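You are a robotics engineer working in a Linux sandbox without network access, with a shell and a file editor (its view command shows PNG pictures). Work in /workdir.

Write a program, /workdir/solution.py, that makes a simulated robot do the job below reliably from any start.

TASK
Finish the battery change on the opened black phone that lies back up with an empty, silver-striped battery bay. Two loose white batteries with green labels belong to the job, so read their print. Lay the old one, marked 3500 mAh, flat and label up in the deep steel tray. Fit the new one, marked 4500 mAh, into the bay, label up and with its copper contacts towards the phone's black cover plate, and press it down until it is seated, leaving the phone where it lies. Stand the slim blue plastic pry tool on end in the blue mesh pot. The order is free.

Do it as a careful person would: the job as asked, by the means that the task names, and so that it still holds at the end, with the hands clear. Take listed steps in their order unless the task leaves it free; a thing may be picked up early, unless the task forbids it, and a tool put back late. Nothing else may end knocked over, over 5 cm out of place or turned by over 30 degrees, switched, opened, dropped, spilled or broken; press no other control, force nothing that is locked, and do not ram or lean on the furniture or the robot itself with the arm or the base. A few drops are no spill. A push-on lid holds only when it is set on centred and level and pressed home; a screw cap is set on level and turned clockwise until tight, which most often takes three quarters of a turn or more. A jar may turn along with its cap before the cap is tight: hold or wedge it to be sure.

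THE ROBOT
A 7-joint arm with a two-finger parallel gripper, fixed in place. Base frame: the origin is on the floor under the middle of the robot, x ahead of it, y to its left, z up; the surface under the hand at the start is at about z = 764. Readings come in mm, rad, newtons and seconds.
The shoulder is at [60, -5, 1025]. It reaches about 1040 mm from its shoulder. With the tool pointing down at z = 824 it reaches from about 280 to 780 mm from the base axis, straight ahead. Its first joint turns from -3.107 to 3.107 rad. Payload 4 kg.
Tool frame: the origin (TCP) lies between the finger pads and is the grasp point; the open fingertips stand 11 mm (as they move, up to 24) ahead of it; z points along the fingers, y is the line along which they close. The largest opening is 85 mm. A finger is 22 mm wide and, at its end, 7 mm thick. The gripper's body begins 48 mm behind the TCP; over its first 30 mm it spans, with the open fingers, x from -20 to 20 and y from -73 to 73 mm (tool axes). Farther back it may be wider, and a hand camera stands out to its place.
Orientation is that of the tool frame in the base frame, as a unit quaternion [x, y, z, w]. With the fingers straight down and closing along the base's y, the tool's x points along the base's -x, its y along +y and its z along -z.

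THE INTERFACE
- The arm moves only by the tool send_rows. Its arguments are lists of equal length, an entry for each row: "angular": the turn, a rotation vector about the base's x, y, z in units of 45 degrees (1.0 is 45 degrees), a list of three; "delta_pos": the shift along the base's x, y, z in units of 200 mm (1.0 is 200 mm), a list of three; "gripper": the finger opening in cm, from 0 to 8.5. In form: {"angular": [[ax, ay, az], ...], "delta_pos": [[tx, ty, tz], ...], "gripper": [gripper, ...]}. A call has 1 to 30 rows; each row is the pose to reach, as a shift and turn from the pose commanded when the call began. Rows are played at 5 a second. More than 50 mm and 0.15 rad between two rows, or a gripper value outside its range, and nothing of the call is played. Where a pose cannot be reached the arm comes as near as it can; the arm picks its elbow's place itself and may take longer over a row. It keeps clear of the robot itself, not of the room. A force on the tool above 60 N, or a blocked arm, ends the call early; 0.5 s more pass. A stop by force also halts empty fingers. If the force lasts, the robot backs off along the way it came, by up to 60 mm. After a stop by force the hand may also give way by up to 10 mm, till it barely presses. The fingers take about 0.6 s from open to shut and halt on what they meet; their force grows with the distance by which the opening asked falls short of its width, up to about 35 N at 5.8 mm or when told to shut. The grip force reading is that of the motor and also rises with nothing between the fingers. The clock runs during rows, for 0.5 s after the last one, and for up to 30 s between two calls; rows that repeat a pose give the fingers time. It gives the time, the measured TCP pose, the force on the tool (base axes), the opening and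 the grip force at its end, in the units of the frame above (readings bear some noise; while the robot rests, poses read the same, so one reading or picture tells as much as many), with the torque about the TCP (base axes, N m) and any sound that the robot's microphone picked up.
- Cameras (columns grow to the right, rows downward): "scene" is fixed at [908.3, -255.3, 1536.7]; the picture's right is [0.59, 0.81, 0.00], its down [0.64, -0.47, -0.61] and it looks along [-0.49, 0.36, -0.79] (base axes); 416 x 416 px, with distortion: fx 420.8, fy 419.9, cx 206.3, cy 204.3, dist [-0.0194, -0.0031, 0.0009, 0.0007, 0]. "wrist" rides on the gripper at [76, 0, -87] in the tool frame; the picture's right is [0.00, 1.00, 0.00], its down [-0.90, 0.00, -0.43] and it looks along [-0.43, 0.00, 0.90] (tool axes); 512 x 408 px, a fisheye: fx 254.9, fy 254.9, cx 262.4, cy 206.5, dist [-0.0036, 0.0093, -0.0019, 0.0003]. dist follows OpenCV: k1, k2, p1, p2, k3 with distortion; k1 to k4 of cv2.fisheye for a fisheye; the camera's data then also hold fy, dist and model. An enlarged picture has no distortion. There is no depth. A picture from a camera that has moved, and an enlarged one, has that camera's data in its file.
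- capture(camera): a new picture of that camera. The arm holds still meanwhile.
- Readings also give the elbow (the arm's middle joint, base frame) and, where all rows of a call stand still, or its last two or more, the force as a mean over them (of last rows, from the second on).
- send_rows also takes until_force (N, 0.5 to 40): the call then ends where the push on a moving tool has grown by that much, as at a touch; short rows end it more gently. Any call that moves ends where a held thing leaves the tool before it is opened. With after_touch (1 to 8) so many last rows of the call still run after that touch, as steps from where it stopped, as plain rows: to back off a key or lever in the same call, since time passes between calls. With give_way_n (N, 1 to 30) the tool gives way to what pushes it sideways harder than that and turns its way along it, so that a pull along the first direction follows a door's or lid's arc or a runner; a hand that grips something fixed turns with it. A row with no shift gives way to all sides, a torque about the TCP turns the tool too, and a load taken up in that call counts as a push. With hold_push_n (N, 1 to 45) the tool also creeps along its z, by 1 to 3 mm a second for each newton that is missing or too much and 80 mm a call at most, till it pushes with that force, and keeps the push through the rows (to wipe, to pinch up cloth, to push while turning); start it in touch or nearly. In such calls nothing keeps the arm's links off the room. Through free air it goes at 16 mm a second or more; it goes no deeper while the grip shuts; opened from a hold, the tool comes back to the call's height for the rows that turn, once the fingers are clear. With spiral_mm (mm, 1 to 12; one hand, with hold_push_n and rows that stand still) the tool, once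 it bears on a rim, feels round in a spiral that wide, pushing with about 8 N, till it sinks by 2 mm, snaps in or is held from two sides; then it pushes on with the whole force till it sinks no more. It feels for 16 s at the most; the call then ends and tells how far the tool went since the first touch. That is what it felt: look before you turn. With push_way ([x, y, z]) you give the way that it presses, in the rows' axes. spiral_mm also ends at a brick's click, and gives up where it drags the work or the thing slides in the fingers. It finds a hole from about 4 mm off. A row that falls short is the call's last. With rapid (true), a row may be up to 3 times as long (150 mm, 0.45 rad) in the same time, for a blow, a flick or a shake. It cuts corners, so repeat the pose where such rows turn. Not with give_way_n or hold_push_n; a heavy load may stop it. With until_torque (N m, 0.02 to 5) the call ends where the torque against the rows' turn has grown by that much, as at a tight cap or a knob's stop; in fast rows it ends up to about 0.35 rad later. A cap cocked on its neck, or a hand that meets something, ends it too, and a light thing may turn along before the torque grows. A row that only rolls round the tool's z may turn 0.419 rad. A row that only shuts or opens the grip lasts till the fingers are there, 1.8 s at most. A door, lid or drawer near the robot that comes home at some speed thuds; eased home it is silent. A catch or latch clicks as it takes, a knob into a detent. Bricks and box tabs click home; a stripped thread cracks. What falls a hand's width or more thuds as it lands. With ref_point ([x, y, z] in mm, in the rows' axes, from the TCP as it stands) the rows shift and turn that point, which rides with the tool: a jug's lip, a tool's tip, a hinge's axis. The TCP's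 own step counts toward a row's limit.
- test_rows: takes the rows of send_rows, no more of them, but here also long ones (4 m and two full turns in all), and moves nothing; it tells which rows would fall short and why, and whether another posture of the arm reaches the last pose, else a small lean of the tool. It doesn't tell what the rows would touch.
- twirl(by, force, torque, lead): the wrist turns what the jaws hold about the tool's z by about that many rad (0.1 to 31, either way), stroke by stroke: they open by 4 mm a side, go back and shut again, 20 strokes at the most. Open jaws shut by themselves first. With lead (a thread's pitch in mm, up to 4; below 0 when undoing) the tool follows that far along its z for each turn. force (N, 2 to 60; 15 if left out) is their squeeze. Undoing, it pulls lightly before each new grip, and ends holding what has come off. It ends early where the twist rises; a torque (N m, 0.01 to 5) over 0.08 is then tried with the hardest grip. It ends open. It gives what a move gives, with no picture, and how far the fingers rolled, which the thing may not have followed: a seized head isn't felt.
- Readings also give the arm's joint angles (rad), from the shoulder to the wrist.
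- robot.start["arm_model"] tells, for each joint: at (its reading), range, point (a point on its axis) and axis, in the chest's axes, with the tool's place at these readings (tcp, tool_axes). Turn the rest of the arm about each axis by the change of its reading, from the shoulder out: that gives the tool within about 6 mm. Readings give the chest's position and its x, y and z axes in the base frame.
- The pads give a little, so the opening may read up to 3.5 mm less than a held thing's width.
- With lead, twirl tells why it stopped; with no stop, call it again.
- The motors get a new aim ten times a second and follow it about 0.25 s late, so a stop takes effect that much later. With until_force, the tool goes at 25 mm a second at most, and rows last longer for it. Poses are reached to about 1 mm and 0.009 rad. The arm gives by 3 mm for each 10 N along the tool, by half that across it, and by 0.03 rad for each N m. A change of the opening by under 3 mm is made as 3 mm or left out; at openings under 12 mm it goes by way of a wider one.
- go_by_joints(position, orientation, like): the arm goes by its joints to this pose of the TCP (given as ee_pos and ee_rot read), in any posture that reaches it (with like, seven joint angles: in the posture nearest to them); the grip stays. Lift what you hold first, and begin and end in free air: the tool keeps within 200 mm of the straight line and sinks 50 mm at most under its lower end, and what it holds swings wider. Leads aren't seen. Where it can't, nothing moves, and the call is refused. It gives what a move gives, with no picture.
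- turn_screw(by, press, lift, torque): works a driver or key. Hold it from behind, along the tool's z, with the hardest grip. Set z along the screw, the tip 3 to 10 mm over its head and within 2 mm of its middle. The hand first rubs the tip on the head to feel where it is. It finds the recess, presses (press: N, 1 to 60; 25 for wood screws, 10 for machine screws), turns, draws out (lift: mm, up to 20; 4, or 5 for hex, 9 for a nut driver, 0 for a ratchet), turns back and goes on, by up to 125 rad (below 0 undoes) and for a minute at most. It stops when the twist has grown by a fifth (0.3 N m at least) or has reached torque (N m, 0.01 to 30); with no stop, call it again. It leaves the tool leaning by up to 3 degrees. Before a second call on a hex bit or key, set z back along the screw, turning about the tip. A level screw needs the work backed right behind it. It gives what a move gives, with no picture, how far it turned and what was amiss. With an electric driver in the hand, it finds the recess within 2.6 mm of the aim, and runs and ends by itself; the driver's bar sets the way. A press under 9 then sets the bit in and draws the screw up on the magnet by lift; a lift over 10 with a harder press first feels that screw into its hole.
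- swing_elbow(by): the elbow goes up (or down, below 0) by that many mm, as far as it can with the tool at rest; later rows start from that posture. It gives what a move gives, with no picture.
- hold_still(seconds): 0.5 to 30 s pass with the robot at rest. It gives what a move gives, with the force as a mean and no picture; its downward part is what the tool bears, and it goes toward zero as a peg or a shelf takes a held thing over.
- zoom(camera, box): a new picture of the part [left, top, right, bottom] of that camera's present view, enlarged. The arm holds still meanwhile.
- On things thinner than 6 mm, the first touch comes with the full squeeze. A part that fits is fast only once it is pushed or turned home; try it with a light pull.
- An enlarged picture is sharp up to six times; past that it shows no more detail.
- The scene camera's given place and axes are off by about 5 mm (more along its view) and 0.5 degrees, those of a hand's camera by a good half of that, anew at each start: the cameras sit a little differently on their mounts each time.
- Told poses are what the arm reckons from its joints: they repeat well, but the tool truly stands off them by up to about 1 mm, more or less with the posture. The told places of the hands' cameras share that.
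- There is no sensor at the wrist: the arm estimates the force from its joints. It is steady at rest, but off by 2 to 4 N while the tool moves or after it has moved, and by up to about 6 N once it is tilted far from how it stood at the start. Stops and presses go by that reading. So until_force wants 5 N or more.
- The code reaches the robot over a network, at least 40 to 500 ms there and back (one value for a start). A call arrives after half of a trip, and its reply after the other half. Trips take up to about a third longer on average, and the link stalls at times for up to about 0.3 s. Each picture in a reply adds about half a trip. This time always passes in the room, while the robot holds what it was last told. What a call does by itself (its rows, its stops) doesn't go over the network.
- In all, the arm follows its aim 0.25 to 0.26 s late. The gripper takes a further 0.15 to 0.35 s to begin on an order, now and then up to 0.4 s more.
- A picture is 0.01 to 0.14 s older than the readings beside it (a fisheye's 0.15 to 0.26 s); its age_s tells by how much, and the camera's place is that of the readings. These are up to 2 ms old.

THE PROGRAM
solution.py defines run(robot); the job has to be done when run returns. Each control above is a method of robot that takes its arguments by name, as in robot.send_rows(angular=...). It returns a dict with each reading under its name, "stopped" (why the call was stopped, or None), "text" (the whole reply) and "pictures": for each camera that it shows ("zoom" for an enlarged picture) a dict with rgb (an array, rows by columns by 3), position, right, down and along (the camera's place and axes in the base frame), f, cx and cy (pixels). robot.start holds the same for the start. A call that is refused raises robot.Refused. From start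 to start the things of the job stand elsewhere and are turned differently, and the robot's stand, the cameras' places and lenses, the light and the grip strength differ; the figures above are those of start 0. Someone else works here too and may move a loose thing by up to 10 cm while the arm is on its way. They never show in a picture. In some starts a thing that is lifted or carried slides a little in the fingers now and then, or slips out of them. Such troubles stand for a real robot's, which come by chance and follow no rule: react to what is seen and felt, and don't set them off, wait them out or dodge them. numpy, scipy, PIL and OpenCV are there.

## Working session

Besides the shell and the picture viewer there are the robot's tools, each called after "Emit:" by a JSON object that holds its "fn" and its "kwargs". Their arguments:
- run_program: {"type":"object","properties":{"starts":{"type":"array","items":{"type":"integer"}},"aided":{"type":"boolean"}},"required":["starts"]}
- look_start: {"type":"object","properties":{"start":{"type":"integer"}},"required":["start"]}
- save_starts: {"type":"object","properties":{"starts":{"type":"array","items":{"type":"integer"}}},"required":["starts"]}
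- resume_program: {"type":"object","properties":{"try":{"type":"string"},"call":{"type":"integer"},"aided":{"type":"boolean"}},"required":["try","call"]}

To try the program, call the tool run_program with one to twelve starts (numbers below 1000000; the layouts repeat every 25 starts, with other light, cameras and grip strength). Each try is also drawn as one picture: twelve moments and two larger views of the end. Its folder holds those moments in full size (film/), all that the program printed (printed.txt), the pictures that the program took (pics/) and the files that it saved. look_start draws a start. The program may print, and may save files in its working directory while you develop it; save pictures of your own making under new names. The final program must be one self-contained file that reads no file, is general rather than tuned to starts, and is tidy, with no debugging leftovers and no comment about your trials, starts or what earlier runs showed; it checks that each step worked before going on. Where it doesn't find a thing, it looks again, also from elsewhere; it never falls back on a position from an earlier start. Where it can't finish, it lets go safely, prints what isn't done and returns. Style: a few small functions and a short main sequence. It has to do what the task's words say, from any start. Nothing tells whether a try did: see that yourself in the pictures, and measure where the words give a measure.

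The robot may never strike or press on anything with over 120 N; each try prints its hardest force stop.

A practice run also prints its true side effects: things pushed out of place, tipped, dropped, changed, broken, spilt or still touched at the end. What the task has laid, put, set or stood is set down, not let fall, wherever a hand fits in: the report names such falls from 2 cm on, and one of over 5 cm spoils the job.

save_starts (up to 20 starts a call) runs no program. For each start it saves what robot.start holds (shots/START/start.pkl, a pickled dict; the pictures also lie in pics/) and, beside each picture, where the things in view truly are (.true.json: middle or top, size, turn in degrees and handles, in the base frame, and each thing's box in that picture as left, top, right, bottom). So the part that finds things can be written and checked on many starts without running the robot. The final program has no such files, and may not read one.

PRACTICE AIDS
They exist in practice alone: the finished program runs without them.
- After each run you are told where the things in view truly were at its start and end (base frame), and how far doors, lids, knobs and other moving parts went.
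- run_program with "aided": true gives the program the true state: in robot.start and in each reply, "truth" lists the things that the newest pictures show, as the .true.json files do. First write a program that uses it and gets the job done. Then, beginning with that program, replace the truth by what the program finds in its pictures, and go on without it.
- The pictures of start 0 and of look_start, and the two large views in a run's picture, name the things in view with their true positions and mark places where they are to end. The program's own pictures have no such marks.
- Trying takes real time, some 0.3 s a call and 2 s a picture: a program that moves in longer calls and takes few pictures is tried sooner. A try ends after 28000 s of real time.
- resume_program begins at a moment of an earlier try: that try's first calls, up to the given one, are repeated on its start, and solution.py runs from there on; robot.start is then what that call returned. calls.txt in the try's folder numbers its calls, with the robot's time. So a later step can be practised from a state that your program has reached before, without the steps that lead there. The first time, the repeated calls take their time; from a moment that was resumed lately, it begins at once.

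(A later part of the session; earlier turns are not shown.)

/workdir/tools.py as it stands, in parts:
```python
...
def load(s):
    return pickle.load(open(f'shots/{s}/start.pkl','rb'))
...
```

Emit:
{"fn": "run_program", "kwargs": {"starts": [206,207,208,209,210,211]}}

```text
start 206: the program ran to its end; ended at 375 s after 267 calls; force stops 0; side effects: none; picture: runs/043_start206/film.png
truly, at the start (base frame, mm): old 3500 mAh battery middle [615.0, 333.0, 766.0], turned -45.0 degrees; inside of the steel wash tray top [456.0, 274.0, 767.0], turned -62.0 degrees; smartphone middle [619.0, 143.0, 770.0], turned 131.0 degrees; pry tool middle [682.0, 39.0, 770.0], turned 152.0 degrees; blue tool pot top [728.0, -7.0, 767.0], turned -45.0 degrees; board shield middle [583.0, 111.0, 773.0], turned 131.0 degrees; steel wash tray middle [456.0, 274.0, 779.0], turned -62.0 degrees; small work mat top [658.0, 143.0, 767.0], turned -45.0 degrees; heat button middle [398.0, 428.0, 819.0], slid to -0.0 (shut 0.0, open 2.0); mesh tool pot middle [728.0, -7.0, 808.0], turned -45.0 degrees; shallow bench drawer middle [584.0, 249.0, 707.0], slid to 0.0 (shut 0.0, open 270.0); vacuum button middle [399.0, 427.0, 792.0], slid to -0.0 (shut 0.0, open 2.0)
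truly, at the end (base frame, mm): old 3500 mAh battery middle [455.0, 274.0, 770.0], turned 118.0 degrees; inside of the steel wash tray top [456.0, 274.0, 767.0], turned -62.0 degrees; smartphone middle [619.0, 145.0, 770.0], turned 131.0 degrees; pry tool middle [745.0, -19.0, 811.0], turned -135.0 degrees; blue tool pot top [728.0, -7.0, 767.0], turned -45.0 degrees; mesh tool pot middle [728.0, -7.0, 808.0], turned -45.0 degrees; board shield middle [582.0, 112.0, 773.0], turned 131.0 degrees; small work mat top [658.0, 143.0, 767.0], turned -45.0 degrees; new 4500 mAh battery middle [633.0, 156.0, 772.0], turned 131.0 degrees; display frame middle [881.0, -35.0, 767.0], turned -32.0 degrees; thick usb plug middle [871.0, -99.0, 774.0], turned 25.0 degrees; bent tweezers middle [870.0, 72.0, 765.0], turned -36.0 degrees; bent tweezer leg middle [876.0, 72.0, 765.0], turned to -0.0 degrees (shut 0.0, open 5.0); shallow bench drawer middle [584.0, 249.0, 707.0], slid to 0.0 (shut 0.0, open 270.0); crumpled tissue middle [916.0, 124.0, 773.0], its own corners [[879.0, 120.0, 764.0], [923.0, 91.0, 765.0], [957.0, 128.0, 772.0], [913.0, 159.0, 768.0]], 86% lying open; steel wash tray middle [456.0, 274.0, 779.0], turned -62.0 degrees
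truly, parts that move: heat button slides from 0 (shut) to 2 (open) mm: -0 at the start, -0 to -0 on the way, -0 at the end; shallow bench drawer slides from 0 (shut) to 270 (open) mm: 0 at the start, 0 to 0 on the way, 0 at the end; vacuum button slides from 0 (shut) to 2 (open) mm: -0 at the start, -0 to -0 on the way, -0 at the end; white phone charging port slides from 0 (shut) to 0 (open) mm: 0 at the start, 0 to 0 on the way, 0 at the end; earbud case lid turns from 0 (shut) to 100 (open) degrees: -0 at the start, -0 to -0 on the way, -0 at the end; white phone power key slides from 0 (shut) to 0 (open) mm: -0 at the start, -0 to -0 on the way, -0 at the end; bent tweezer leg turns from 0 (shut) to 5 (open) degrees: -0 at the start, -0 to -0 on the way, -0 at the end; ninety degree key slides from 0 (shut) to 2 (open) mm: -0 at the start, -0 to -0 on the way, -0 at the end
trouble: stopped in row 22: the held thing left the tool
trouble: stopped in row 5: the held thing left the tool
trouble: stopped in row 5: the held thing left the tool
trouble: the fingers missed pry
trouble: there is no room to take hold of pry
all done

start 207: the program ran to its end; ended at 273 s after 169 calls; force stops 0; side effects: none; picture: runs/043_start207/film.png
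truly, at the start (base frame, mm): old 3500 mAh battery middle [544.0, 191.0, 766.0], turned -45.0 degrees; inside of the steel wash tray top [387.0, 135.0, 767.0], turned -78.0 degrees; smartphone middle [559.0, 49.0, 770.0], turned -45.0 degrees; pry tool middle [589.0, -40.0, 770.0], turned 166.0 degrees; blue tool pot top [658.0, -148.0, 767.0], turned -45.0 degrees; mesh tool pot middle [658.0, -148.0, 808.0], turned -45.0 degrees; small work mat top [587.0, 2.0, 767.0], turned -45.0 degrees; board shield middle [593.0, 84.0, 773.0], turned -45.0 degrees; steel wash tray middle [387.0, 135.0, 779.0], turned -78.0 degrees; new 4500 mAh battery middle [676.0, 19.0, 769.0], turned -45.0 degrees; shallow bench drawer middle [513.0, 107.0, 707.0], slid to 0.0 (shut 0.0, open 270.0)
truly, at the end (base frame, mm): old 3500 mAh battery middle [387.0, 135.0, 770.0], turned 102.0 degrees; inside of the steel wash tray top [387.0, 135.0, 767.0], turned -78.0 degrees; smartphone middle [559.0, 49.0, 770.0], turned -45.0 degrees; pry tool middle [673.0, -134.0, 811.0], turned -45.0 degrees; blue tool pot top [658.0, -148.0, 767.0], turned -45.0 degrees; mesh tool pot middle [658.0, -148.0, 808.0], turned -45.0 degrees; small work mat top [587.0, 2.0, 767.0], turned -45.0 degrees; new 4500 mAh battery middle [546.0, 37.0, 772.0], turned -45.0 degrees; board shield middle [593.0, 84.0, 773.0], turned -45.0 degrees; bent tweezers middle [799.0, -70.0, 765.0], turned -36.0 degrees; bent tweezer leg middle [805.0, -70.0, 765.0], turned to -0.0 degrees (shut 0.0, open 5.0); display frame middle [810.0, -176.0, 767.0], turned -32.0 degrees; thick usb plug middle [800.0, -241.0, 774.0], turned 25.0 degrees; shallow bench drawer middle [513.0, 107.0, 707.0], slid to 0.0 (shut 0.0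, open 270.0); crumpled tissue middle [846.0, -18.0, 773.0], its own corners [[808.0, -22.0, 764.0], [852.0, -50.0, 765.0], [886.0, -14.0, 772.0], [843.0, 17.0, 768.0]], 86% lying open; steel wash tray middle [387.0, 135.0, 779.0], turned -78.0 degrees
truly, parts that move: shallow bench drawer slides from 0 (shut) to 270 (open) mm: 0 at the start, 0 to 0 on the way, 0 at the end; heat button slides from 0 (shut) to 2 (open) mm: -0 at the start, -0 to -0 on the way, -0 at the end; vacuum button slides from 0 (shut) to 2 (open) mm: -0 at the start, -0 to -0 on the way, -0 at the end; earbud case lid turns from 0 (shut) to 100 (open) degrees: -0 at the start, -0 to -0 on the way, -0 at the end; white phone charging port slides from 0 (shut) to 0 (open) mm: 0 at the start, 0 to 0 on the way, -0 at the end; white phone power key slides from 0 (shut) to 0 (open) mm: -0 at the start, -0 to -0 on the way, -0 at the end; bent tweezer leg turns from 0 (shut) to 5 (open) degrees: -0 at the start, -0 to -0 on the way, -0 at the end; sixty degree key slides from 0 (shut) to 2 (open) mm: -0 at the start, -0 to -0 on the way, -0 at the end
all done

start 208: the program ran to its end; ended at 253 s after 152 calls; force stops 0; side effects: none; picture: runs/043_start208/film.png
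truly, at the start (base frame, mm): old 3500 mAh battery middle [650.0, 368.0, 766.0], turned -45.0 degrees; inside of the steel wash tray top [513.0, 298.0, 767.0], turned 131.0 degrees; smartphone middle [648.0, 202.0, 770.0], turned 50.0 degrees; pry tool middle [672.0, 74.0, 770.0], turned 61.0 degrees; blue tool pot top [764.0, 29.0, 767.0], turned -45.0 degrees; phone back cover middle [330.0, 445.0, 767.0], turned -45.0 degrees; perforated silicone pad middle [457.0, 569.0, 863.0], turned -45.0 degrees; long usb lead middle [288.0, 665.0, 836.0]; usb plug middle [503.0, 464.0, 767.0], turned -57.0 degrees; steel wash tray middle [513.0, 298.0, 779.0], turned 131.0 degrees; earbud case lid middle [534.0, 486.0, 779.0], turned to -0.0 degrees (shut 0.0, open 100.0); earbud case middle [534.0, 486.0, 767.0], turned -45.0 degrees; screen separator middle [502.0, 609.0, 814.0], turned -45.0 degrees
truly, at the end (base frame, mm): old 3500 mAh battery middle [512.0, 297.0, 770.0], turned 131.0 degrees; inside of the steel wash tray top [513.0, 298.0, 767.0], turned 131.0 degrees; smartphone middle [648.0, 203.0, 770.0], turned 50.0 degrees; pry tool middle [778.0, 43.0, 811.0], turned -45.0 degrees; blue tool pot top [764.0, 29.0, 767.0], turned -45.0 degrees; mesh tool pot middle [764.0, 29.0, 808.0], turned -45.0 degrees; white phone charging port middle [707.0, 152.0, 771.0], slid to 0.0 (shut 0.0, open 0.0); small work mat top [693.0, 179.0, 767.0], turned -45.0 degrees; new 4500 mAh battery middle [661.0, 191.0, 772.0], turned 50.0 degrees; board shield middle [610.0, 234.0, 773.0], turned 50.0 degrees; display frame middle [916.0, 1.0, 767.0], turned -32.0 degrees; thick usb plug middle [906.0, -64.0, 774.0], turned 25.0 degrees; bent tweezers middle [905.0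, 107.0, 765.0], turned -36.0 degrees; bent tweezer leg middle [911.0, 107.0, 765.0], turned to -0.0 degrees (shut 0.0, open 5.0); shallow bench drawer middle [619.0, 284.0, 707.0], slid to 0.0 (shut 0.0, open 270.0); steel wash tray middle [513.0, 298.0, 779.0], turned 131.0 degrees
truly, parts that move: earbud case lid turns from 0 (shut) to 100 (open) degrees: -0 at the start, -0 to -0 on the way, -0 at the end; shallow bench drawer slides from 0 (shut) to 270 (open) mm: 0 at the start, 0 to 0 on the way, 0 at the end; heat button slides from 0 (shut) to 2 (open) mm: -0 at the start, -0 to -0 on the way, -0 at the end; vacuum button slides from 0 (shut) to 2 (open) mm: -0 at the start, -0 to -0 on the way, -0 at the end; white phone power key slides from 0 (shut) to 0 (open) mm: -0 at the start, -0 to -0 on the way, -0 at the end; white phone charging port slides from 0 (shut) to 0 (open) mm: 0 at the start, 0 to 0 on the way, 0 at the end; bent tweezer leg turns from 0 (shut) to 5 (open) degrees: -0 at the start, -0 to -0 on the way, -0 at the end
all done

start 209: the program ran to its end; ended at 308 s after 196 calls; force stops 0; side effects: none; picture: runs/043_start209/film.png
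truly, at the start (base frame, mm): old 3500 mAh battery middle [580.0, 368.0, 766.0], turned -45.0 degrees; inside of the steel wash tray top [424.0, 294.0, 767.0], turned -116.0 degrees; smartphone middle [594.0, 226.0, 770.0], turned -45.0 degrees; pry tool middle [640.0, 132.0, 770.0], turned -5.0 degrees; heat button middle [362.0, 464.0, 819.0], slid to -0.0 (shut 0.0, open 2.0); steel wash tray middle [424.0, 294.0, 779.0], turned -116.0 degrees; vacuum button middle [364.0, 462.0, 792.0], slid to -0.0 (shut 0.0, open 2.0); ninety degree key middle [337.0, 489.0, 800.0], slid to -0.0 (shut 0.0, open 2.0); phone back cover middle [259.0, 445.0, 767.0], turned -45.0 degrees; usb plug middle [432.0, 464.0, 767.0], turned -57.0 degrees; perforated silicone pad middle [386.0, 568.0, 863.0], turned -46.0 degrees; plus key middle [286.0, 540.0, 817.0], slid to -0.0 (shut 0.0, open 2.0); earbud case lid middle [464.0, 485.0, 779.0], turned to -0.0 degrees (shut 0.0, open 100.0); minus key middle [286.0, 540.0, 800.0], slid to -0.0 (shut 0.0, open 2.0); earbud case middle [464.0, 485.0, 767.0], turned -45.0 degrees; shallow bench drawer middle [548.0, 284.0, 707.0], slid to 0.0 (shut 0.0, open 270.0)
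truly, at the end (base frame, mm): old 3500 mAh battery middle [424.0, 294.0, 770.0], turned 64.0 degrees; inside of the steel wash tray top [424.0, 294.0, 767.0], turned -116.0 degrees; smartphone middle [595.0, 226.0, 770.0], turned -45.0 degrees; pry tool middle [707.0, 43.0, 811.0], turned 135.0 degrees; blue tool pot top [693.0, 28.0, 767.0], turned -45.0 degrees; mesh tool pot middle [693.0, 28.0, 808.0], turned -45.0 degrees; small work mat top [623.0, 178.0, 767.0], turned -45.0 degrees; new 4500 mAh battery middle [582.0, 213.0, 772.0], turned -46.0 degrees; board shield middle [630.0, 261.0, 773.0], turned -45.0 degrees; display frame middle [845.0, 0.0, 767.0], turned -32.0 degrees; thick usb plug middle [835.0, -64.0, 774.0], turned 25.0 degrees; bent tweezers middle [834.0, 107.0, 765.0], turned -36.0 degrees; bent tweezer leg middle [841.0, 107.0, 765.0], turned to -0.0 degrees (shut 0.0, open 5.0); shallow bench drawer middle [548.0, 284.0, 707.0], slid to 0.0 (shut 0.0, open 270.0); crumpled tissue middle [881.0, 159.0, 773.0], its own corners [[843.0, 155.0, 764.0], [887.0, 126.0, 765.0], [921.0, 163.0, 772.0], [878.0, 194.0, 768.0]], 86% lying open; steel wash tray middle [424.0, 294.0, 779.0], turned -116.0 degrees
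truly, parts that move: heat button slides from 0 (shut) to 2 (open) mm: -0 at the start, -0 to -0 on the way, -0 at the end; vacuum button slides from 0 (shut) to 2 (open) mm: -0 at the start, -0 to -0 on the way, -0 at the end; ninety degree key slides from 0 (shut) to 2 (open) mm: -0 at the start, -0 to -0 on the way, -0 at the end; plus key slides from 0 (shut) to 2 (open) mm: -0 at the start, -0 to -0 on the way, -0 at the end; earbud case lid turns from 0 (shut) to 100 (open) degrees: -0 at the start, -0 to -0 on the way, -0 at the end; minus key slides from 0 (shut) to 2 (open) mm: -0 at the start, -0 to -0 on the way, -0 at the end; shallow bench drawer slides from 0 (shut) to 270 (open) mm: 0 at the start, 0 to 0 on the way, 0 at the end; white phone charging port slides from 0 (shut) to 0 (open) mm: 0 at the start, 0 to 0 on the way, 0 at the end
trouble: stopped in row 6: the held thing left the tool
trouble: stopped in row 7: the held thing left the tool
trouble: stopped in row 6: the held thing left the tool
all done

start 210: the program ran to its end; ended at 286 s after 180 calls; force stops 0; side effects: none; picture: runs/043_start210/film.png
truly, at the start (base frame, mm): old 3500 mAh battery middle [438.0, 297.0, 766.0], turned -45.0 degrees; inside of the steel wash tray top [283.0, 269.0, 767.0], turned 45.0 degrees; smartphone middle [452.0, 156.0, 770.0], turned -45.0 degrees; pry tool middle [495.0, 25.0, 770.0], turned 146.0 degrees; blue tool pot top [552.0, -42.0, 767.0], turned -45.0 degrees; mesh tool pot middle [552.0, -42.0, 808.0], turned -45.0 degrees; thick usb plug middle [694.0, -134.0, 774.0], turned 25.0 degrees; display frame middle [704.0, -70.0, 767.0], turned -32.0 degrees; bent tweezer leg middle [699.0, 36.0,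 765.0], turned to -0.0 degrees (shut 0.0, open 5.0); small work mat top [481.0, 108.0, 767.0], turned -45.0 degrees; new 4500 mAh battery middle [570.0, 125.0, 769.0], turned -45.0 degrees; rubber sheet middle [770.0, -113.0, 762.0], turned -45.0 degrees; white phone charging port middle [397.0, 100.0, 771.0], slid to 0.0 (shut 0.0, open 0.0); loose phone screen middle [793.0, -196.0, 765.0], turned -38.0 degrees; crumpled tissue middle [740.0, 89.0, 773.0], its own corners [[702.0, 84.0, 764.0], [746.0, 56.0, 765.0], [780.0, 93.0, 772.0], [736.0, 123.0, 768.0]], 86% lying open; perforated phone frame middle [817.0, -55.0, 775.0], turned -13.0 degrees
truly, at the end (base frame, mm): old 3500 mAh battery middle [277.0, 267.0, 770.0], turned 46.0 degrees; inside of the steel wash tray top [283.0, 269.0, 767.0], turned 45.0 degrees; smartphone middle [453.0, 156.0, 770.0], turned -45.0 degrees; pry tool middle [565.0, -27.0, 811.0], turned -45.0 degrees; blue tool pot top [552.0, -42.0, 767.0], turned -45.0 degrees; mesh tool pot middle [552.0, -42.0, 808.0], turned -45.0 degrees; small work mat top [481.0, 108.0, 767.0], turned -45.0 degrees; new 4500 mAh battery middle [440.0, 143.0, 772.0], turned -45.0 degrees; board shield middle [487.0, 190.0, 773.0], turned -45.0 degrees; bent tweezers middle [693.0, 37.0, 765.0], turned -36.0 degrees; display frame middle [704.0, -70.0, 767.0], turned -32.0 degrees; thick usb plug middle [694.0, -134.0, 774.0], turned 25.0 degrees; bent tweezer leg middle [699.0, 36.0, 765.0], turned to -0.0 degrees (shut 0.0, open 5.0); shallow bench drawer middle [407.0, 213.0, 707.0], slid to 0.0 (shut 0.0, open 270.0); crumpled tissue middle [740.0, 89.0, 773.0], its own corners [[702.0, 84.0, 764.0], [746.0, 56.0, 765.0], [780.0, 93.0, 772.0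], [736.0, 123.0, 768.0]], 86% lying open; rubber sheet middle [770.0, -113.0, 762.0], turned -45.0 degrees
truly, parts that move: bent tweezer leg turns from 0 (shut) to 5 (open) degrees: -0 at the start, -0 to -0 on the way, -0 at the end; white phone charging port slides from 0 (shut) to 0 (open) mm: 0 at the start, 0 to 0 on the way, 0 at the end; shallow bench drawer slides from 0 (shut) to 270 (open) mm: 0 at the start, 0 to 0 on the way, 0 at the end; earbud case lid turns from 0 (shut) to 100 (open) degrees: -0 at the start, -0 to -0 on the way, -0 at the end; white phone power key slides from 0 (shut) to 0 (open) mm: -0 at the start, -0 to -0 on the way, -0 at the end; heat button slides from 0 (shut) to 2 (open) mm: -0 at the start, -0 to -0 on the way, -0 at the end; vacuum button slides from 0 (shut) to 2 (open) mm: -0 at the start, -0 to -0 on the way, -0 at the end
trouble: stopped in row 2: the held thing left the tool
all done

start 211: the program ran to its end; ended at 251 s after 169 calls; force stops 0; side effects: none; picture: runs/043_start211/film.png
truly, at the start (base frame, mm): old 3500 mAh battery middle [650.0, 227.0, 766.0], turned -45.0 degrees; inside of the steel wash tray top [483.0, 168.0, 767.0], turned -122.0 degrees; smartphone middle [687.0, 103.0, 770.0], turned -50.0 degrees; pry tool middle [699.0, -43.0, 770.0], turned 5.0 degrees; blue tool pot top [755.0, -124.0, 767.0], turned 136.0 degrees; perforated silicone pad middle [457.0, 427.0, 863.0], turned -45.0 degrees; heat button middle [433.0, 322.0, 819.0], slid to -0.0 (shut 0.0, open 2.0); vacuum button middle [434.0, 321.0, 792.0], slid to -0.0 (shut 0.0, open 2.0); spare parts box middle [699.0, 435.0, 1021.0], turned -44.0 degrees; spare parts box middle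 [700.0, 439.0, 996.0], turned -45.0 degrees; spare parts box middle [707.0, 432.0, 970.0], turned -44.0 degrees; earbud case lid middle [534.0, 344.0, 779.0], turned to -0.0 degrees (shut 0.0, open 100.0); usb plug middle [503.0, 323.0, 767.0], turned -57.0 degrees; earbud case middle [534.0, 344.0, 767.0], turned -45.0 degrees; jar lid middle [662.0, 399.0, 847.0], turned -45.0 degrees; screen separator middle [502.0, 468.0, 814.0], turned -45.0 degrees
truly, at the end (base frame, mm): old 3500 mAh battery middle [481.0, 162.0, 770.0], turned 58.0 degrees; inside of the steel wash tray top [483.0, 168.0, 767.0], turned -122.0 degrees; smartphone middle [687.0, 103.0, 770.0], turned -50.0 degrees; pry tool middle [769.0, -108.0, 811.0], turned 136.0 degrees; blue tool pot top [755.0, -124.0, 767.0], turned 136.0 degrees; mesh tool pot middle [755.0, -124.0, 808.0], turned 136.0 degrees; small work mat top [693.0, 37.0, 767.0], turned -45.0 degrees; new 4500 mAh battery middle [673.0, 91.0, 772.0], turned -50.0 degrees; board shield middle [724.0, 134.0, 773.0], turned -50.0 degrees; display frame middle [916.0, -141.0, 767.0], turned -32.0 degrees; bent tweezers middle [905.0, -34.0, 765.0], turned -36.0 degrees; thick usb plug middle [906.0, -205.0, 774.0], turned 25.0 degrees; bent tweezer leg middle [911.0, -35.0, 765.0], turned to -0.0 degrees (shut 0.0, open 5.0); shallow bench drawer middle [619.0, 143.0, 707.0], slid to 0.0 (shut 0.0, open 270.0); crumpled tissue middle [952.0, 18.0, 773.0], its own corners [[914.0, 14.0, 764.0], [958.0, -15.0, 765.0], [992.0, 22.0, 772.0], [949.0, 53.0, 768.0]], 86% lying open; steel wash tray middle [483.0, 168.0, 779.0], turned -122.0 degrees
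truly, parts that move: heat button slides from 0 (shut) to 2 (open) mm: -0 at the start, -0 to -0 on the way, -0 at the end; vacuum button slides from 0 (shut) to 2 (open) mm: -0 at the start, -0 to -0 on the way, -0 at the end; earbud case lid turns from 0 (shut) to 100 (open) degrees: -0 at the start, -0 to -0 on the way, -0 at the end; white phone power key slides from 0 (shut) to 0 (open) mm: -0 at the start, -0 to -0 on the way, -0 at the end; white phone charging port slides from 0 (shut) to 0 (open) mm: 0 at the start, 0 to 0 on the way, 0 at the end; shallow bench drawer slides from 0 (shut) to 270 (open) mm: 0 at the start, 0 to 0 on the way, 0 at the end; bent tweezer leg turns from 0 (shut) to 5 (open) degrees: -0 at the start, -0 to -0 on the way, -0 at the end; ninety degree key slides from 0 (shut) to 2 (open) mm: -0 at the start, -0 to -0 on the way, -0 at the end
all done
```

View /workdir/runs/043_start206/film.png

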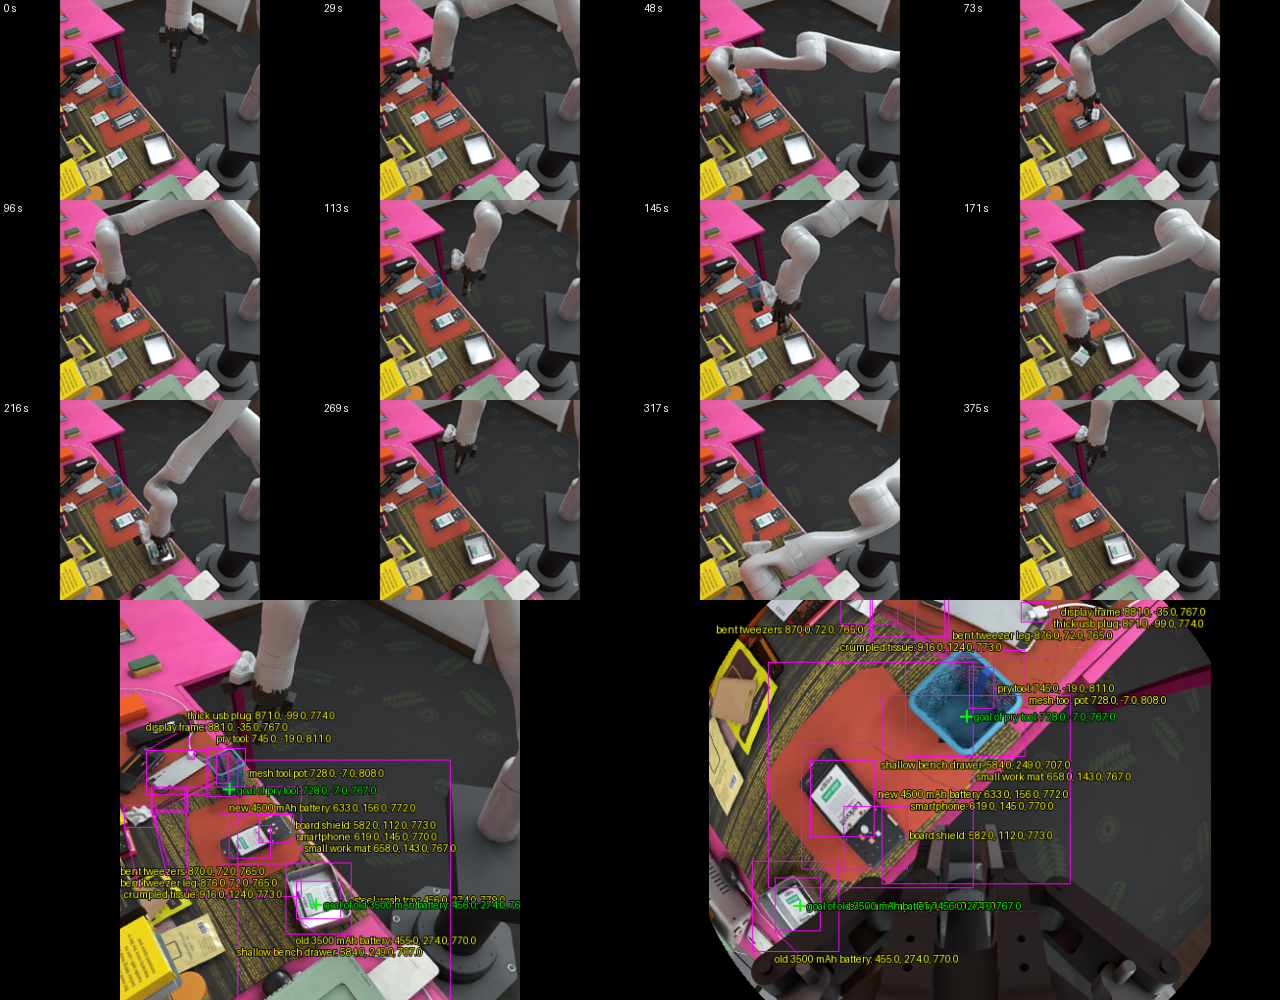

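Emit:
{"fn": "run_program", "kwargs": {"starts": [212,213,214,215,216,217]}}

```text
start 212: the program ran to its end; ended at 230 s after 138 calls; force stops 0; side effects: none; picture: runs/044_start212/film.png
truly, at the start (base frame, mm): old 3500 mAh battery middle [580.0, 227.0, 766.0], turned -45.0 degrees; inside of the steel wash tray top [454.0, 147.0, 767.0], turned -133.0 degrees; smartphone middle [594.0, 85.0, 770.0], turned -45.0 degrees; pry tool middle [639.0, -51.0, 770.0], turned -54.0 degrees; blue tool pot top [693.0, -113.0, 767.0], turned -45.0 degrees; small work mat top [622.0, 37.0, 767.0], turned -45.0 degrees; steel wash tray middle [454.0, 147.0, 779.0], turned -133.0 degrees; mesh tool pot middle [693.0, -113.0, 808.0], turned -45.0 degrees; board shield middle [629.0, 120.0, 773.0], turned -45.0 degrees; new 4500 mAh battery middle [712.0, 54.0, 769.0], turned -45.0 degrees; shallow bench drawer middle [548.0, 143.0, 707.0], slid to 0.0 (shut 0.0, open 270.0); spare parts box middle [765.0, 297.0, 1024.0], turned -45.0 degrees; spare parts box middle [833.0, 230.0, 1024.0], turned -44.0 degrees; spare parts box middle [768.0, 299.0, 997.0], turned -46.0 degrees; heat button middle [362.0, 322.0, 819.0], slid to -0.0 (shut 0.0, open 2.0); spare parts box middle [767.0, 301.0, 970.0], turned -45.0 degrees
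truly, at the end (base frame, mm): old 3500 mAh battery middle [454.0, 147.0, 770.0], turned 47.0 degrees; inside of the steel wash tray top [454.0, 147.0, 767.0], turned -133.0 degrees; smartphone middle [594.0, 85.0, 770.0], turned -45.0 degrees; pry tool middle [706.0, -97.0, 811.0], turned 135.0 degrees; blue tool pot top [693.0, -113.0, 767.0], turned -45.0 degrees; mesh tool pot middle [693.0, -113.0, 808.0], turned -45.0 degrees; small work mat top [622.0, 37.0, 767.0], turned -45.0 degrees; new 4500 mAh battery middle [581.0, 72.0, 772.0], turned -45.0 degrees; board shield middle [629.0, 120.0, 773.0], turned -45.0 degrees; bent tweezers middle [834.0, -34.0, 765.0], turned -36.0 degrees; display frame middle [845.0, -141.0, 767.0], turned -32.0 degrees; bent tweezer leg middle [841.0, -35.0, 765.0], turned to -0.0 degrees (shut 0.0, open 5.0); thick usb plug middle [835.0, -205.0, 774.0], turned 25.0 degrees; steel wash tray middle [454.0, 147.0, 779.0], turned -133.0 degrees; shallow bench drawer middle [548.0, 143.0, 707.0], slid to 0.0 (shut 0.0, open 270.0); crumpled tissue middle [881.0, 18.0, 773.0], its own corners [[843.0, 14.0, 764.0], [887.0, -15.0, 765.0], [921.0, 22.0, 772.0], [878.0, 53.0, 768.0]], 86% lying open
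truly, parts that move: shallow bench drawer slides from 0 (shut) to 270 (open) mm: 0 at the start, 0 to 0 on the way, 0 at the end; heat button slides from 0 (shut) to 2 (open) mm: -0 at the start, -0 to -0 on the way, -0 at the end; vacuum button slides from 0 (shut) to 2 (open) mm: -0 at the start, -0 to -0 on the way, -0 at the end; earbud case lid turns from 0 (shut) to 100 (open) degrees: -0 at the start, -0 to -0 on the way, -0 at the end; white phone charging port slides from 0 (shut) to 0 (open) mm: 0 at the start, 0 to 0 on the way, 0 at the end; white phone power key slides from 0 (shut) to 0 (open) mm: -0 at the start, -0 to -0 on the way, -0 at the end; bent tweezer leg turns from 0 (shut) to 5 (open) degrees: -0 at the start, -0 to -0 on the way, -0 at the end; sixty degree key slides from 0 (shut) to 2 (open) mm: -0 at the start, -0 to -0 on the way, -0 at the end
trouble: stopped in row 4: the held thing left the tool
all done

start 213: the program ran to its end; ended at 208 s after 140 calls; force stops 0; side effects: none; picture: runs/044_start213/film.png
truly, at the start (base frame, mm): old 3500 mAh battery middle [615.0, 333.0, 766.0], turned -45.0 degrees; inside of the steel wash tray top [459.0, 258.0, 767.0], turned -82.0 degrees; smartphone middle [643.0, 202.0, 770.0], turned -48.0 degrees; pry tool middle [640.0, 68.0, 770.0], turned 154.0 degrees; blue tool pot top [728.0, -7.0, 767.0], turned -45.0 degrees; mesh tool pot middle [728.0, -7.0, 808.0], turned -45.0 degrees
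truly, at the end (base frame, mm): old 3500 mAh battery middle [459.0, 258.0, 770.0], turned 98.0 degrees; inside of the steel wash tray top [459.0, 258.0, 767.0], turned -82.0 degrees; smartphone middle [643.0, 202.0, 770.0], turned -48.0 degrees; pry tool middle [746.0, 2.0, 811.0], turned -60.0 degrees; blue tool pot top [728.0, -7.0, 767.0], turned -45.0 degrees; mesh tool pot middle [728.0, -7.0, 808.0], turned -45.0 degrees; small work mat top [658.0, 143.0, 767.0], turned -45.0 degrees; new 4500 mAh battery middle [629.0, 190.0, 772.0], turned -48.0 degrees; board shield middle [679.0, 235.0, 773.0], turned -48.0 degrees; display frame middle [881.0, -35.0, 767.0], turned -32.0 degrees; thick usb plug middle [871.0, -99.0, 774.0], turned 25.0 degrees; bent tweezers middle [870.0, 72.0, 765.0], turned -36.0 degrees; bent tweezer leg middle [876.0, 72.0, 765.0], turned to -0.0 degrees (shut 0.0, open 5.0); shallow bench drawer middle [584.0, 249.0, 707.0], slid to 0.0 (shut 0.0, open 270.0); steel wash tray middle [459.0, 258.0, 779.0], turned -82.0 degrees; crumpled tissue middle [916.0, 124.0, 773.0], its own corners [[879.0, 120.0, 764.0], [923.0, 91.0, 765.0], [957.0, 128.0, 772.0], [913.0, 159.0, 768.0]], 86% lying open
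truly, parts that move: heat button slides from 0 (shut) to 2 (open) mm: -0 at the start, -0 to -0 on the way, -0 at the end; vacuum button slides from 0 (shut) to 2 (open) mm: -0 at the start, -0 to -0 on the way, -0 at the end; white phone power key slides from 0 (shut) to 0 (open) mm: -0 at the start, -0 to -0 on the way, -0 at the end; shallow bench drawer slides from 0 (shut) to 270 (open) mm: 0 at the start, 0 to 0 on the way, 0 at the end; white phone charging port slides from 0 (shut) to 0 (open) mm: 0 at the start, 0 to 0 on the way, 0 at the end; earbud case lid turns from 0 (shut) to 100 (open) degrees: -0 at the start, -0 to -0 on the way, -0 at the end; bent tweezer leg turns from 0 (shut) to 5 (open) degrees: -0 at the start, -0 to -0 on the way, -0 at the end; sixty degree key slides from 0 (shut) to 2 (open) mm: -0 at the start, -0 to -0 on the way, -0 at the end
all done

start 214: the program ran to its end; ended at 209 s after 138 calls; force stops 0; side effects: none; picture: runs/044_start214/film.png
truly, at the start (base frame, mm): old 3500 mAh battery middle [474.0, 333.0, 766.0], turned -45.0 degrees; inside of the steel wash tray top [302.0, 272.0, 767.0], turned -115.0 degrees; smartphone middle [473.0, 202.0, 770.0], turned -48.0 degrees; pry tool middle [517.0, 44.0, 770.0], turned -39.0 degrees; blue tool pot top [587.0, -7.0, 767.0], turned -45.0 degrees; heat button middle [256.0, 428.0, 819.0], slid to -0.0 (shut 0.0, open 2.0); steel wash tray middle [302.0, 272.0, 779.0], turned -115.0 degrees; vacuum button middle [258.0, 427.0, 792.0], slid to -0.0 (shut 0.0, open 2.0); usb plug middle [326.0, 429.0, 767.0], turned -57.0 degrees; earbud case lid middle [357.0, 450.0, 779.0], turned to -0.0 degrees (shut 0.0, open 100.0); perforated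 silicone pad middle [280.0, 533.0, 863.0], turned -45.0 degrees; earbud case middle [357.0, 450.0, 767.0], turned -45.0 degrees; jar lid middle [485.0, 505.0, 847.0], turned -45.0 degrees; board shield middle [509.0, 234.0, 773.0], turned -48.0 degrees; spare parts box middle [522.0, 541.0, 1021.0], turned -44.0 degrees; phone back cover middle [153.0, 410.0, 767.0], turned -45.0 degrees
truly, at the end (base frame, mm): old 3500 mAh battery middle [303.0, 272.0, 770.0], turned -116.0 degrees; inside of the steel wash tray top [302.0, 272.0, 767.0], turned -115.0 degrees; smartphone middle [473.0, 202.0, 770.0], turned -48.0 degrees; pry tool middle [601.0, 8.0, 811.0], turned 137.0 degrees; blue tool pot top [587.0, -7.0, 767.0], turned -45.0 degrees; mesh tool pot middle [587.0, -7.0, 808.0], turned -45.0 degrees; small work mat top [516.0, 143.0, 767.0], turned -45.0 degrees; new 4500 mAh battery middle [460.0, 190.0, 772.0], turned -48.0 degrees; board shield middle [510.0, 234.0, 773.0], turned -48.0 degrees; display frame middle [739.0, -35.0, 767.0], turned -32.0 degrees; thick usb plug middle [729.0, -99.0, 774.0], turned 25.0 degrees; bent tweezers middle [728.0, 72.0, 765.0], turned -36.0 degrees; bent tweezer leg middle [735.0, 71.0, 765.0], turned to -0.0 degrees (shut 0.0, open 5.0); shallow bench drawer middle [442.0, 249.0, 707.0], slid to 0.0 (shut 0.0, open 270.0); crumpled tissue middle [775.0, 124.0, 773.0], its own corners [[737.0, 120.0, 764.0], [781.0, 91.0, 765.0], [815.0, 128.0, 772.0], [772.0, 159.0, 768.0]], 86% lying open; steel wash tray middle [302.0, 272.0, 779.0], turned -115.0 degrees
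truly, parts that move: heat button slides from 0 (shut) to 2 (open) mm: -0 at the start, -0 to -0 on the way, -0 at the end; vacuum button slides from 0 (shut) to 2 (open) mm: -0 at the start, -0 to -0 on the way, -0 at the end; earbud case lid turns from 0 (shut) to 100 (open) degrees: -0 at the start, -0 to -0 on the way, -0 at the end; shallow bench drawer slides from 0 (shut) to 270 (open) mm: 0 at the start, 0 to 0 on the way, 0 at the end; white phone charging port slides from 0 (shut) to 0 (open) mm: 0 at the start, 0 to 0 on the way, 0 at the end; white phone power key slides from 0 (shut) to 0 (open) mm: -0 at the start, -0 to -0 on the way, -0 at the end; bent tweezer leg turns from 0 (shut) to 5 (open) degrees: -0 at the start, -0 to -0 on the way, -0 at the end
all done

start 215: the program ran to its end; ended at 319 s after 196 calls; force stops 0; side effects: none; picture: runs/044_start215/film.png
truly, at the start (base frame, mm): old 3500 mAh battery middle [580.0, 368.0, 766.0], turned -45.0 degrees; inside of the steel wash tray top [424.0, 340.0, 767.0], turned 45.0 degrees; smartphone middle [594.0, 227.0, 770.0], turned -45.0 degrees; pry tool middle [616.0, 86.0, 770.0], turned -112.0 degrees; blue tool pot top [702.0, 38.0, 767.0], turned -142.0 degrees; heat button middle [362.0, 464.0, 819.0], slid to -0.0 (shut 0.0, open 2.0); steel wash tray middle [424.0, 340.0, 779.0], turned 45.0 degrees; vacuum button middle [364.0, 462.0, 792.0], slid to -0.0 (shut 0.0, open 2.0); phone back cover middle [259.0, 445.0, 767.0], turned -45.0 degrees; usb plug middle [432.0, 464.0, 767.0], turned -57.0 degrees; perforated silicone pad middle [386.0, 569.0, 863.0], turned -45.0 degrees; earbud case lid middle [463.0, 486.0, 779.0], turned to -0.0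 degrees (shut 0.0, open 100.0); minus key middle [286.0, 540.0, 800.0], slid to -0.0 (shut 0.0, open 2.0); earbud case middle [463.0, 486.0, 767.0], turned -45.0 degrees; shallow bench drawer middle [548.0, 284.0, 707.0], slid to 0.0 (shut 0.0, open 270.0); board shield middle [629.0, 261.0, 773.0], turned -45.0 degrees
truly, at the end (base frame, mm): old 3500 mAh battery middle [424.0, 340.0, 770.0], turned 45.0 degrees; inside of the steel wash tray top [424.0, 340.0, 767.0], turned 45.0 degrees; smartphone middle [594.0, 227.0, 770.0], turned -45.0 degrees; pry tool middle [717.0, 51.0, 810.0], turned -52.0 degrees; blue tool pot top [702.0, 38.0, 767.0], turned -142.0 degrees; mesh tool pot middle [702.0, 38.0, 808.0], turned -142.0 degrees; small work mat top [622.0, 179.0, 767.0], turned -45.0 degrees; new 4500 mAh battery middle [581.0, 214.0, 772.0], turned -45.0 degrees; board shield middle [629.0, 261.0, 773.0], turned -45.0 degrees; display frame middle [845.0, 1.0, 767.0], turned -32.0 degrees; bent tweezers middle [834.0, 107.0, 765.0], turned -36.0 degrees; thick usb plug middle [835.0, -64.0, 774.0], turned 25.0 degrees; bent tweezer leg middle [841.0, 107.0, 765.0], turned to -0.0 degrees (shut 0.0, open 5.0); crumpled tissue middle [881.0, 160.0, 773.0], its own corners [[843.0, 155.0, 764.0], [887.0, 127.0, 765.0], [921.0, 163.0, 772.0], [878.0, 194.0, 768.0]], 86% lying open; shallow bench drawer middle [548.0, 284.0, 707.0], slid to 0.0 (shut 0.0, open 270.0); rubber sheet middle [911.0, -42.0, 762.0], turned -45.0 degrees
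truly, parts that move: heat button slides from 0 (shut) to 2 (open) mm: -0 at the start, -0 to -0 on the way, -0 at the end; vacuum button slides from 0 (shut) to 2 (open) mm: -0 at the start, -0 to -0 on the way, -0 at the end; earbud case lid turns from 0 (shut) to 100 (open) degrees: -0 at the start, -0 to -0 on the way, -0 at the end; minus key slides from 0 (shut) to 2 (open) mm: -0 at the start, -0 to -0 on the way, -0 at the end; shallow bench drawer slides from 0 (shut) to 270 (open) mm: 0 at the start, 0 to 0 on the way, 0 at the end; white phone charging port slides from 0 (shut) to 0 (open) mm: 0 at the start, 0 to 0 on the way, 0 at the end; white phone power key slides from 0 (shut) to 0 (open) mm: -0 at the start, -0 to -0 on the way, -0 at the end; bent tweezer leg turns from 0 (shut) to 5 (open) degrees: -0 at the start, -0 to -0 on the way, -0 at the end
trouble: stopped in row 8: the held thing left the tool
all done

start 216: the program ran to its end; ended at 258 s after 152 calls; force stops 0; side effects: none; picture: runs/044_start216/film.png
truly, at the start (base frame, mm): old 3500 mAh battery middle [580.0, 227.0, 766.0], turned -45.0 degrees; inside of the steel wash tray top [414.0, 174.0, 767.0], turned -9.0 degrees; smartphone middle [611.0, 91.0, 770.0], turned 125.0 degrees; pry tool middle [674.0, 2.0, 770.0], turned 43.0 degrees; blue tool pot top [693.0, -113.0, 767.0], turned -45.0 degrees; perforated silicone pad middle [386.0, 427.0, 863.0], turned -45.0 degrees; long usb lead middle [217.0, 523.0, 836.0]; phone back cover middle [259.0, 304.0, 767.0], turned -45.0 degrees; screen separator middle [432.0, 468.0, 814.0], turned -45.0 degrees; flat usb-a plug of the hanging lead middle [349.0, 654.0, 977.0], turned -45.0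 degrees; usb plug middle [432.0, 323.0, 767.0], turned -57.0 degrees; separator cord middle [466.0, 517.0, 836.0]; earbud case lid middle [464.0, 344.0, 779.0], turned to -0.0 degrees (shut 0.0, open 100.0); wristwatch middle [464.0, 628.0, 1031.0], turned -45.0 degrees; earbud case middle [464.0, 344.0, 767.0], turned -45.0 degrees; spare parts box middle [628.0, 435.0, 1021.0], turned -44.0 degrees
truly, at the end (base frame, mm): old 3500 mAh battery middle [418.0, 171.0, 770.0], turned -10.0 degrees; inside of the steel wash tray top [414.0, 174.0, 767.0], turned -9.0 degrees; smartphone middle [616.0, 92.0, 770.0], turned 124.0 degrees; pry tool middle [707.0, -99.0, 811.0], turned -43.0 degrees; blue tool pot top [693.0, -113.0, 767.0], turned -45.0 degrees; mesh tool pot middle [693.0, -113.0, 808.0], turned -45.0 degrees; small work mat top [623.0, 37.0, 767.0], turned -45.0 degrees; board shield middle [575.0, 64.0, 773.0], turned 124.0 degrees; new 4500 mAh battery middle [630.0, 102.0, 772.0], turned 124.0 degrees; bent tweezers middle [834.0, -34.0, 765.0], turned -36.0 degrees; display frame middle [845.0, -141.0, 767.0], turned -32.0 degrees; bent tweezer leg middle [841.0, -35.0, 765.0], turned to -0.0 degrees (shut 0.0, open 5.0); thick usb plug middle [835.0, -205.0, 774.0], turned 25.0 degrees; shallow bench drawer middle [548.0, 143.0, 707.0], slid to 0.0 (shut 0.0, open 270.0); crumpled tissue middle [881.0, 18.0, 773.0], its own corners [[843.0, 14.0, 764.0], [887.0, -15.0, 765.0], [921.0, 22.0, 772.0], [878.0, 53.0, 768.0]], 86% lying open; steel wash tray middle [414.0, 174.0, 779.0], turned -9.0 degrees
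truly, parts that move: earbud case lid turns from 0 (shut) to 100 (open) degrees: -0 at the start, -0 to -0 on the way, -0 at the end; heat button slides from 0 (shut) to 2 (open) mm: -0 at the start, -0 to -0 on the way, -0 at the end; shallow bench drawer slides from 0 (shut) to 270 (open) mm: 0 at the start, 0 to 0 on the way, 0 at the end; white phone power key slides from 0 (shut) to 0 (open) mm: -0 at the start, -0 to -0 on the way, -0 at the end; white phone charging port slides from 0 (shut) to 0 (open) mm: 0 at the start, 0 to 0 on the way, 0 at the end; bent tweezer leg turns from 0 (shut) to 5 (open) degrees: -0 at the start, -0 to -0 on the way, -0 at the end; vacuum button slides from 0 (shut) to 2 (open) mm: -0 at the start, -0 to -0 on the way, -0 at the end; ninety degree key slides from 0 (shut) to 2 (open) mm: -0 at the start, -0 to -0 on the way, -0 at the end
all done

start 217: the program ran to its end; ended at 274 s after 195 calls; force stops 0; side effects: none; picture: runs/044_start217/film.png
truly, at the start (base frame, mm): old 3500 mAh battery middle [650.0, 297.0, 766.0], turned -45.0 degrees; inside of the steel wash tray top [469.0, 243.0, 767.0], turned -13.0 degrees; smartphone middle [665.0, 156.0, 770.0], turned -45.0 degrees; pry tool middle [724.0, 87.0, 770.0], turned -102.0 degrees; blue tool pot top [764.0, -42.0, 767.0], turned -45.0 degrees; mesh tool pot middle [764.0, -42.0, 808.0], turned -45.0 degrees; small work mat top [693.0, 108.0, 767.0], turned -45.0 degrees
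truly, at the end (base frame, mm): old 3500 mAh battery middle [469.0, 243.0, 770.0], turned -13.0 degrees; inside of the steel wash tray top [469.0, 243.0, 767.0], turned -13.0 degrees; smartphone middle [665.0, 156.0, 770.0], turned -45.0 degrees; pry tool middle [778.0, -28.0, 811.0], turned 133.0 degrees; blue tool pot top [764.0, -42.0, 767.0], turned -45.0 degrees; mesh tool pot middle [764.0, -42.0, 808.0], turned -45.0 degrees; small work mat top [693.0, 108.0, 767.0], turned -45.0 degrees; new 4500 mAh battery middle [652.0, 143.0, 772.0], turned -46.0 degrees; board shield middle [700.0, 190.0, 773.0], turned -45.0 degrees; display frame middle [916.0, -70.0, 767.0], turned -32.0 degrees; bent tweezers middle [905.0, 37.0, 765.0], turned -36.0 degrees; thick usb plug middle [906.0, -134.0, 774.0], turned 25.0 degrees; bent tweezer leg middle [911.0, 36.0, 765.0], turned to -0.0 degrees (shut 0.0, open 5.0); shallow bench drawer middle [619.0, 213.0, 707.0], slid to 0.0 (shut 0.0, open 270.0); crumpled tissue middle [952.0, 89.0, 773.0], its own corners [[914.0, 84.0, 764.0], [958.0, 56.0, 765.0], [992.0, 93.0, 772.0], [949.0, 123.0, 768.0]], 86% lying open; rubber sheet middle [982.0, -113.0, 762.0], turned -45.0 degrees
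truly, parts that move: heat button slides from 0 (shut) to 2 (open) mm: -0 at the start, -0 to -0 on the way, -0 at the end; vacuum button slides from 0 (shut) to 2 (open) mm: -0 at the start, -0 to -0 on the way, -0 at the end; sixty degree key slides from 0 (shut) to 2 (open) mm: -0 at the start, -0 to -0 on the way, -0 at the end; ninety degree key slides from 0 (shut) to 2 (open) mm: -0 at the start, -0 to -0 on the way, -0 at the end; white phone power key slides from 0 (shut) to 0 (open) mm: -0 at the start, -0 to -0 on the way, -0 at the end; white phone charging port slides from 0 (shut) to 0 (open) mm: 0 at the start, 0 to 0 on the way, 0 at the end; shallow bench drawer slides from 0 (shut) to 270 (open) mm: 0 at the start, 0 to 0 on the way, 0 at the end; earbud case lid turns from 0 (shut) to 100 (open) degrees: -0 at the start, -0 to -0 on the way, -0 at the end
trouble: stopped in row 6: the held thing left the tool
trouble: stopped in row 6: the held thing left the tool
all done
```

```bash
cd /workdir && ls runs/044_start216 runs/044_start216/film && ls runs/044_start216/pics | tail -12 && for d in runs/043_* runs/044_*; do echo "$d: $(grep -c 'left the tool' $d/printed.txt) slips; $(tail -1 $d/printed.txt)"; done; cmp solution.py final.py && echo same
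```

```text
runs/044_start216:
calls.txt
film
film.png
pics
printed.txt
solution.py

runs/044_start216/film:
00_0s.png
01_20s.png
02_39s.png
03_59s.png
04_81s.png
05_99s.png
06_112s.png
07_132s.png
08_161s.png
09_191s.png
10_223s.png
11_258s.png
157_zoom.json
157_zoom.png
160_zoom.json
160_zoom.png
167_zoom.json
167_zoom.png
170_zoom.json
170_zoom.png
182_zoom.json
182_zoom.png
183_zoom.json
183_zoom.png
runs/043_start206: 3 slips; all done
runs/043_start207: 0 slips; all done
runs/043_start208: 0 slips; all done
runs/043_start209: 3 slips; all done
runs/043_start210: 1 slips; all done
runs/043_start211: 0 slips; all done
runs/044_start212: 1 slips; all done
runs/044_start213: 0 slips; all done
runs/044_start214: 0 slips; all done
runs/044_start215: 1 slips; all done
runs/044_start216: 0 slips; all done
runs/044_start217: 2 slips; all done
same
```

```bash
cd /workdir && cat > endviews.py <<'EOF'
import glob, json, sys, numpy as np, cv2
ends = {206:((633,156),(455,274),(728,-7)),207:((546,37),(387,135),(658,-148)),208:((661,191),(512,297),(764,29)),
        209:((582,213),(424,294),(693,28)),210:((440,143),(277,267),(552,-42)),211:((673,91),(481,162),(755,-124)),
        212:((581,72),(454,147),(693,-113)),213:((629,190),(459,258),(728,-7)),214:((460,190),(303,272),(587,-7)),
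        215:((581,214),(424,340),(702,38)),216:((630,102),(418,171),(693,-113)),217:((652,143),(469,243),(764,-42))}
def cam(j):
    K = np.array([[j['f'],0,j['cx']],[0,j['f'],j['cy']],[0,0,1]])
    return K @ np.array([j['right'], j['down'], j['along']]), np.array(j['position'])
tiles = []
for s, places in ends.items():
    d = glob.glob(f'runs/04[34]_start{s}')[0]
    files = sorted(glob.glob(d + '/pics/*_zoom.json'), key=lambda f: int(f.split('/')[-1].split('_')[0]))[::-1]
    row = []
    for (x, y), z, r in zip(places, (774, 772, 840), (75, 70, 55)):
        tile = np.zeros((210, 210, 3), np.uint8)
        for f in files:
            j = json.load(open(f)); M, e = cam(j)
            img = cv2.imread(f[:-4] + 'png')
            ring = np.array([[x + a * 36, y + b * 36, z] for a in (-1, 1) for b in (-1, 1)])
            q = (ring - e) @ M.T; q = q[:, :2] / q[:, 2:]
            if np.all(q > 0) and np.all(q < img.shape[1::-1]) and q[:, 1].max() < img.shape[0] and (e[2] - z) < 330 and np.hypot(*(e[:2] - [x, y])) < 120:
                mm = 2 * r / 210
                H = M @ np.column_stack([[0, -mm, 0], [-mm, 0, 0], np.array([x + r, y + r, z]) - e])
                tile = cv2.warpPerspective(img, H, (210, 210), flags=cv2.INTER_LINEAR | cv2.WARP_INVERSE_MAP)
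                cv2.putText(tile, f"{s} #{f.split('/')[-1].split('_')[0]}", (3, 14), 0, 0.45, (0, 255, 255), 1)
                break
        row.append(tile)
    tiles.append(np.hstack(row))
cv2.imwrite('view/ends.png', np.vstack([np.hstack(tiles[i:i + 2]) for i in range(0, 12, 2)]))
EOF
python endviews.py && echo ok
```

```text
ok
```

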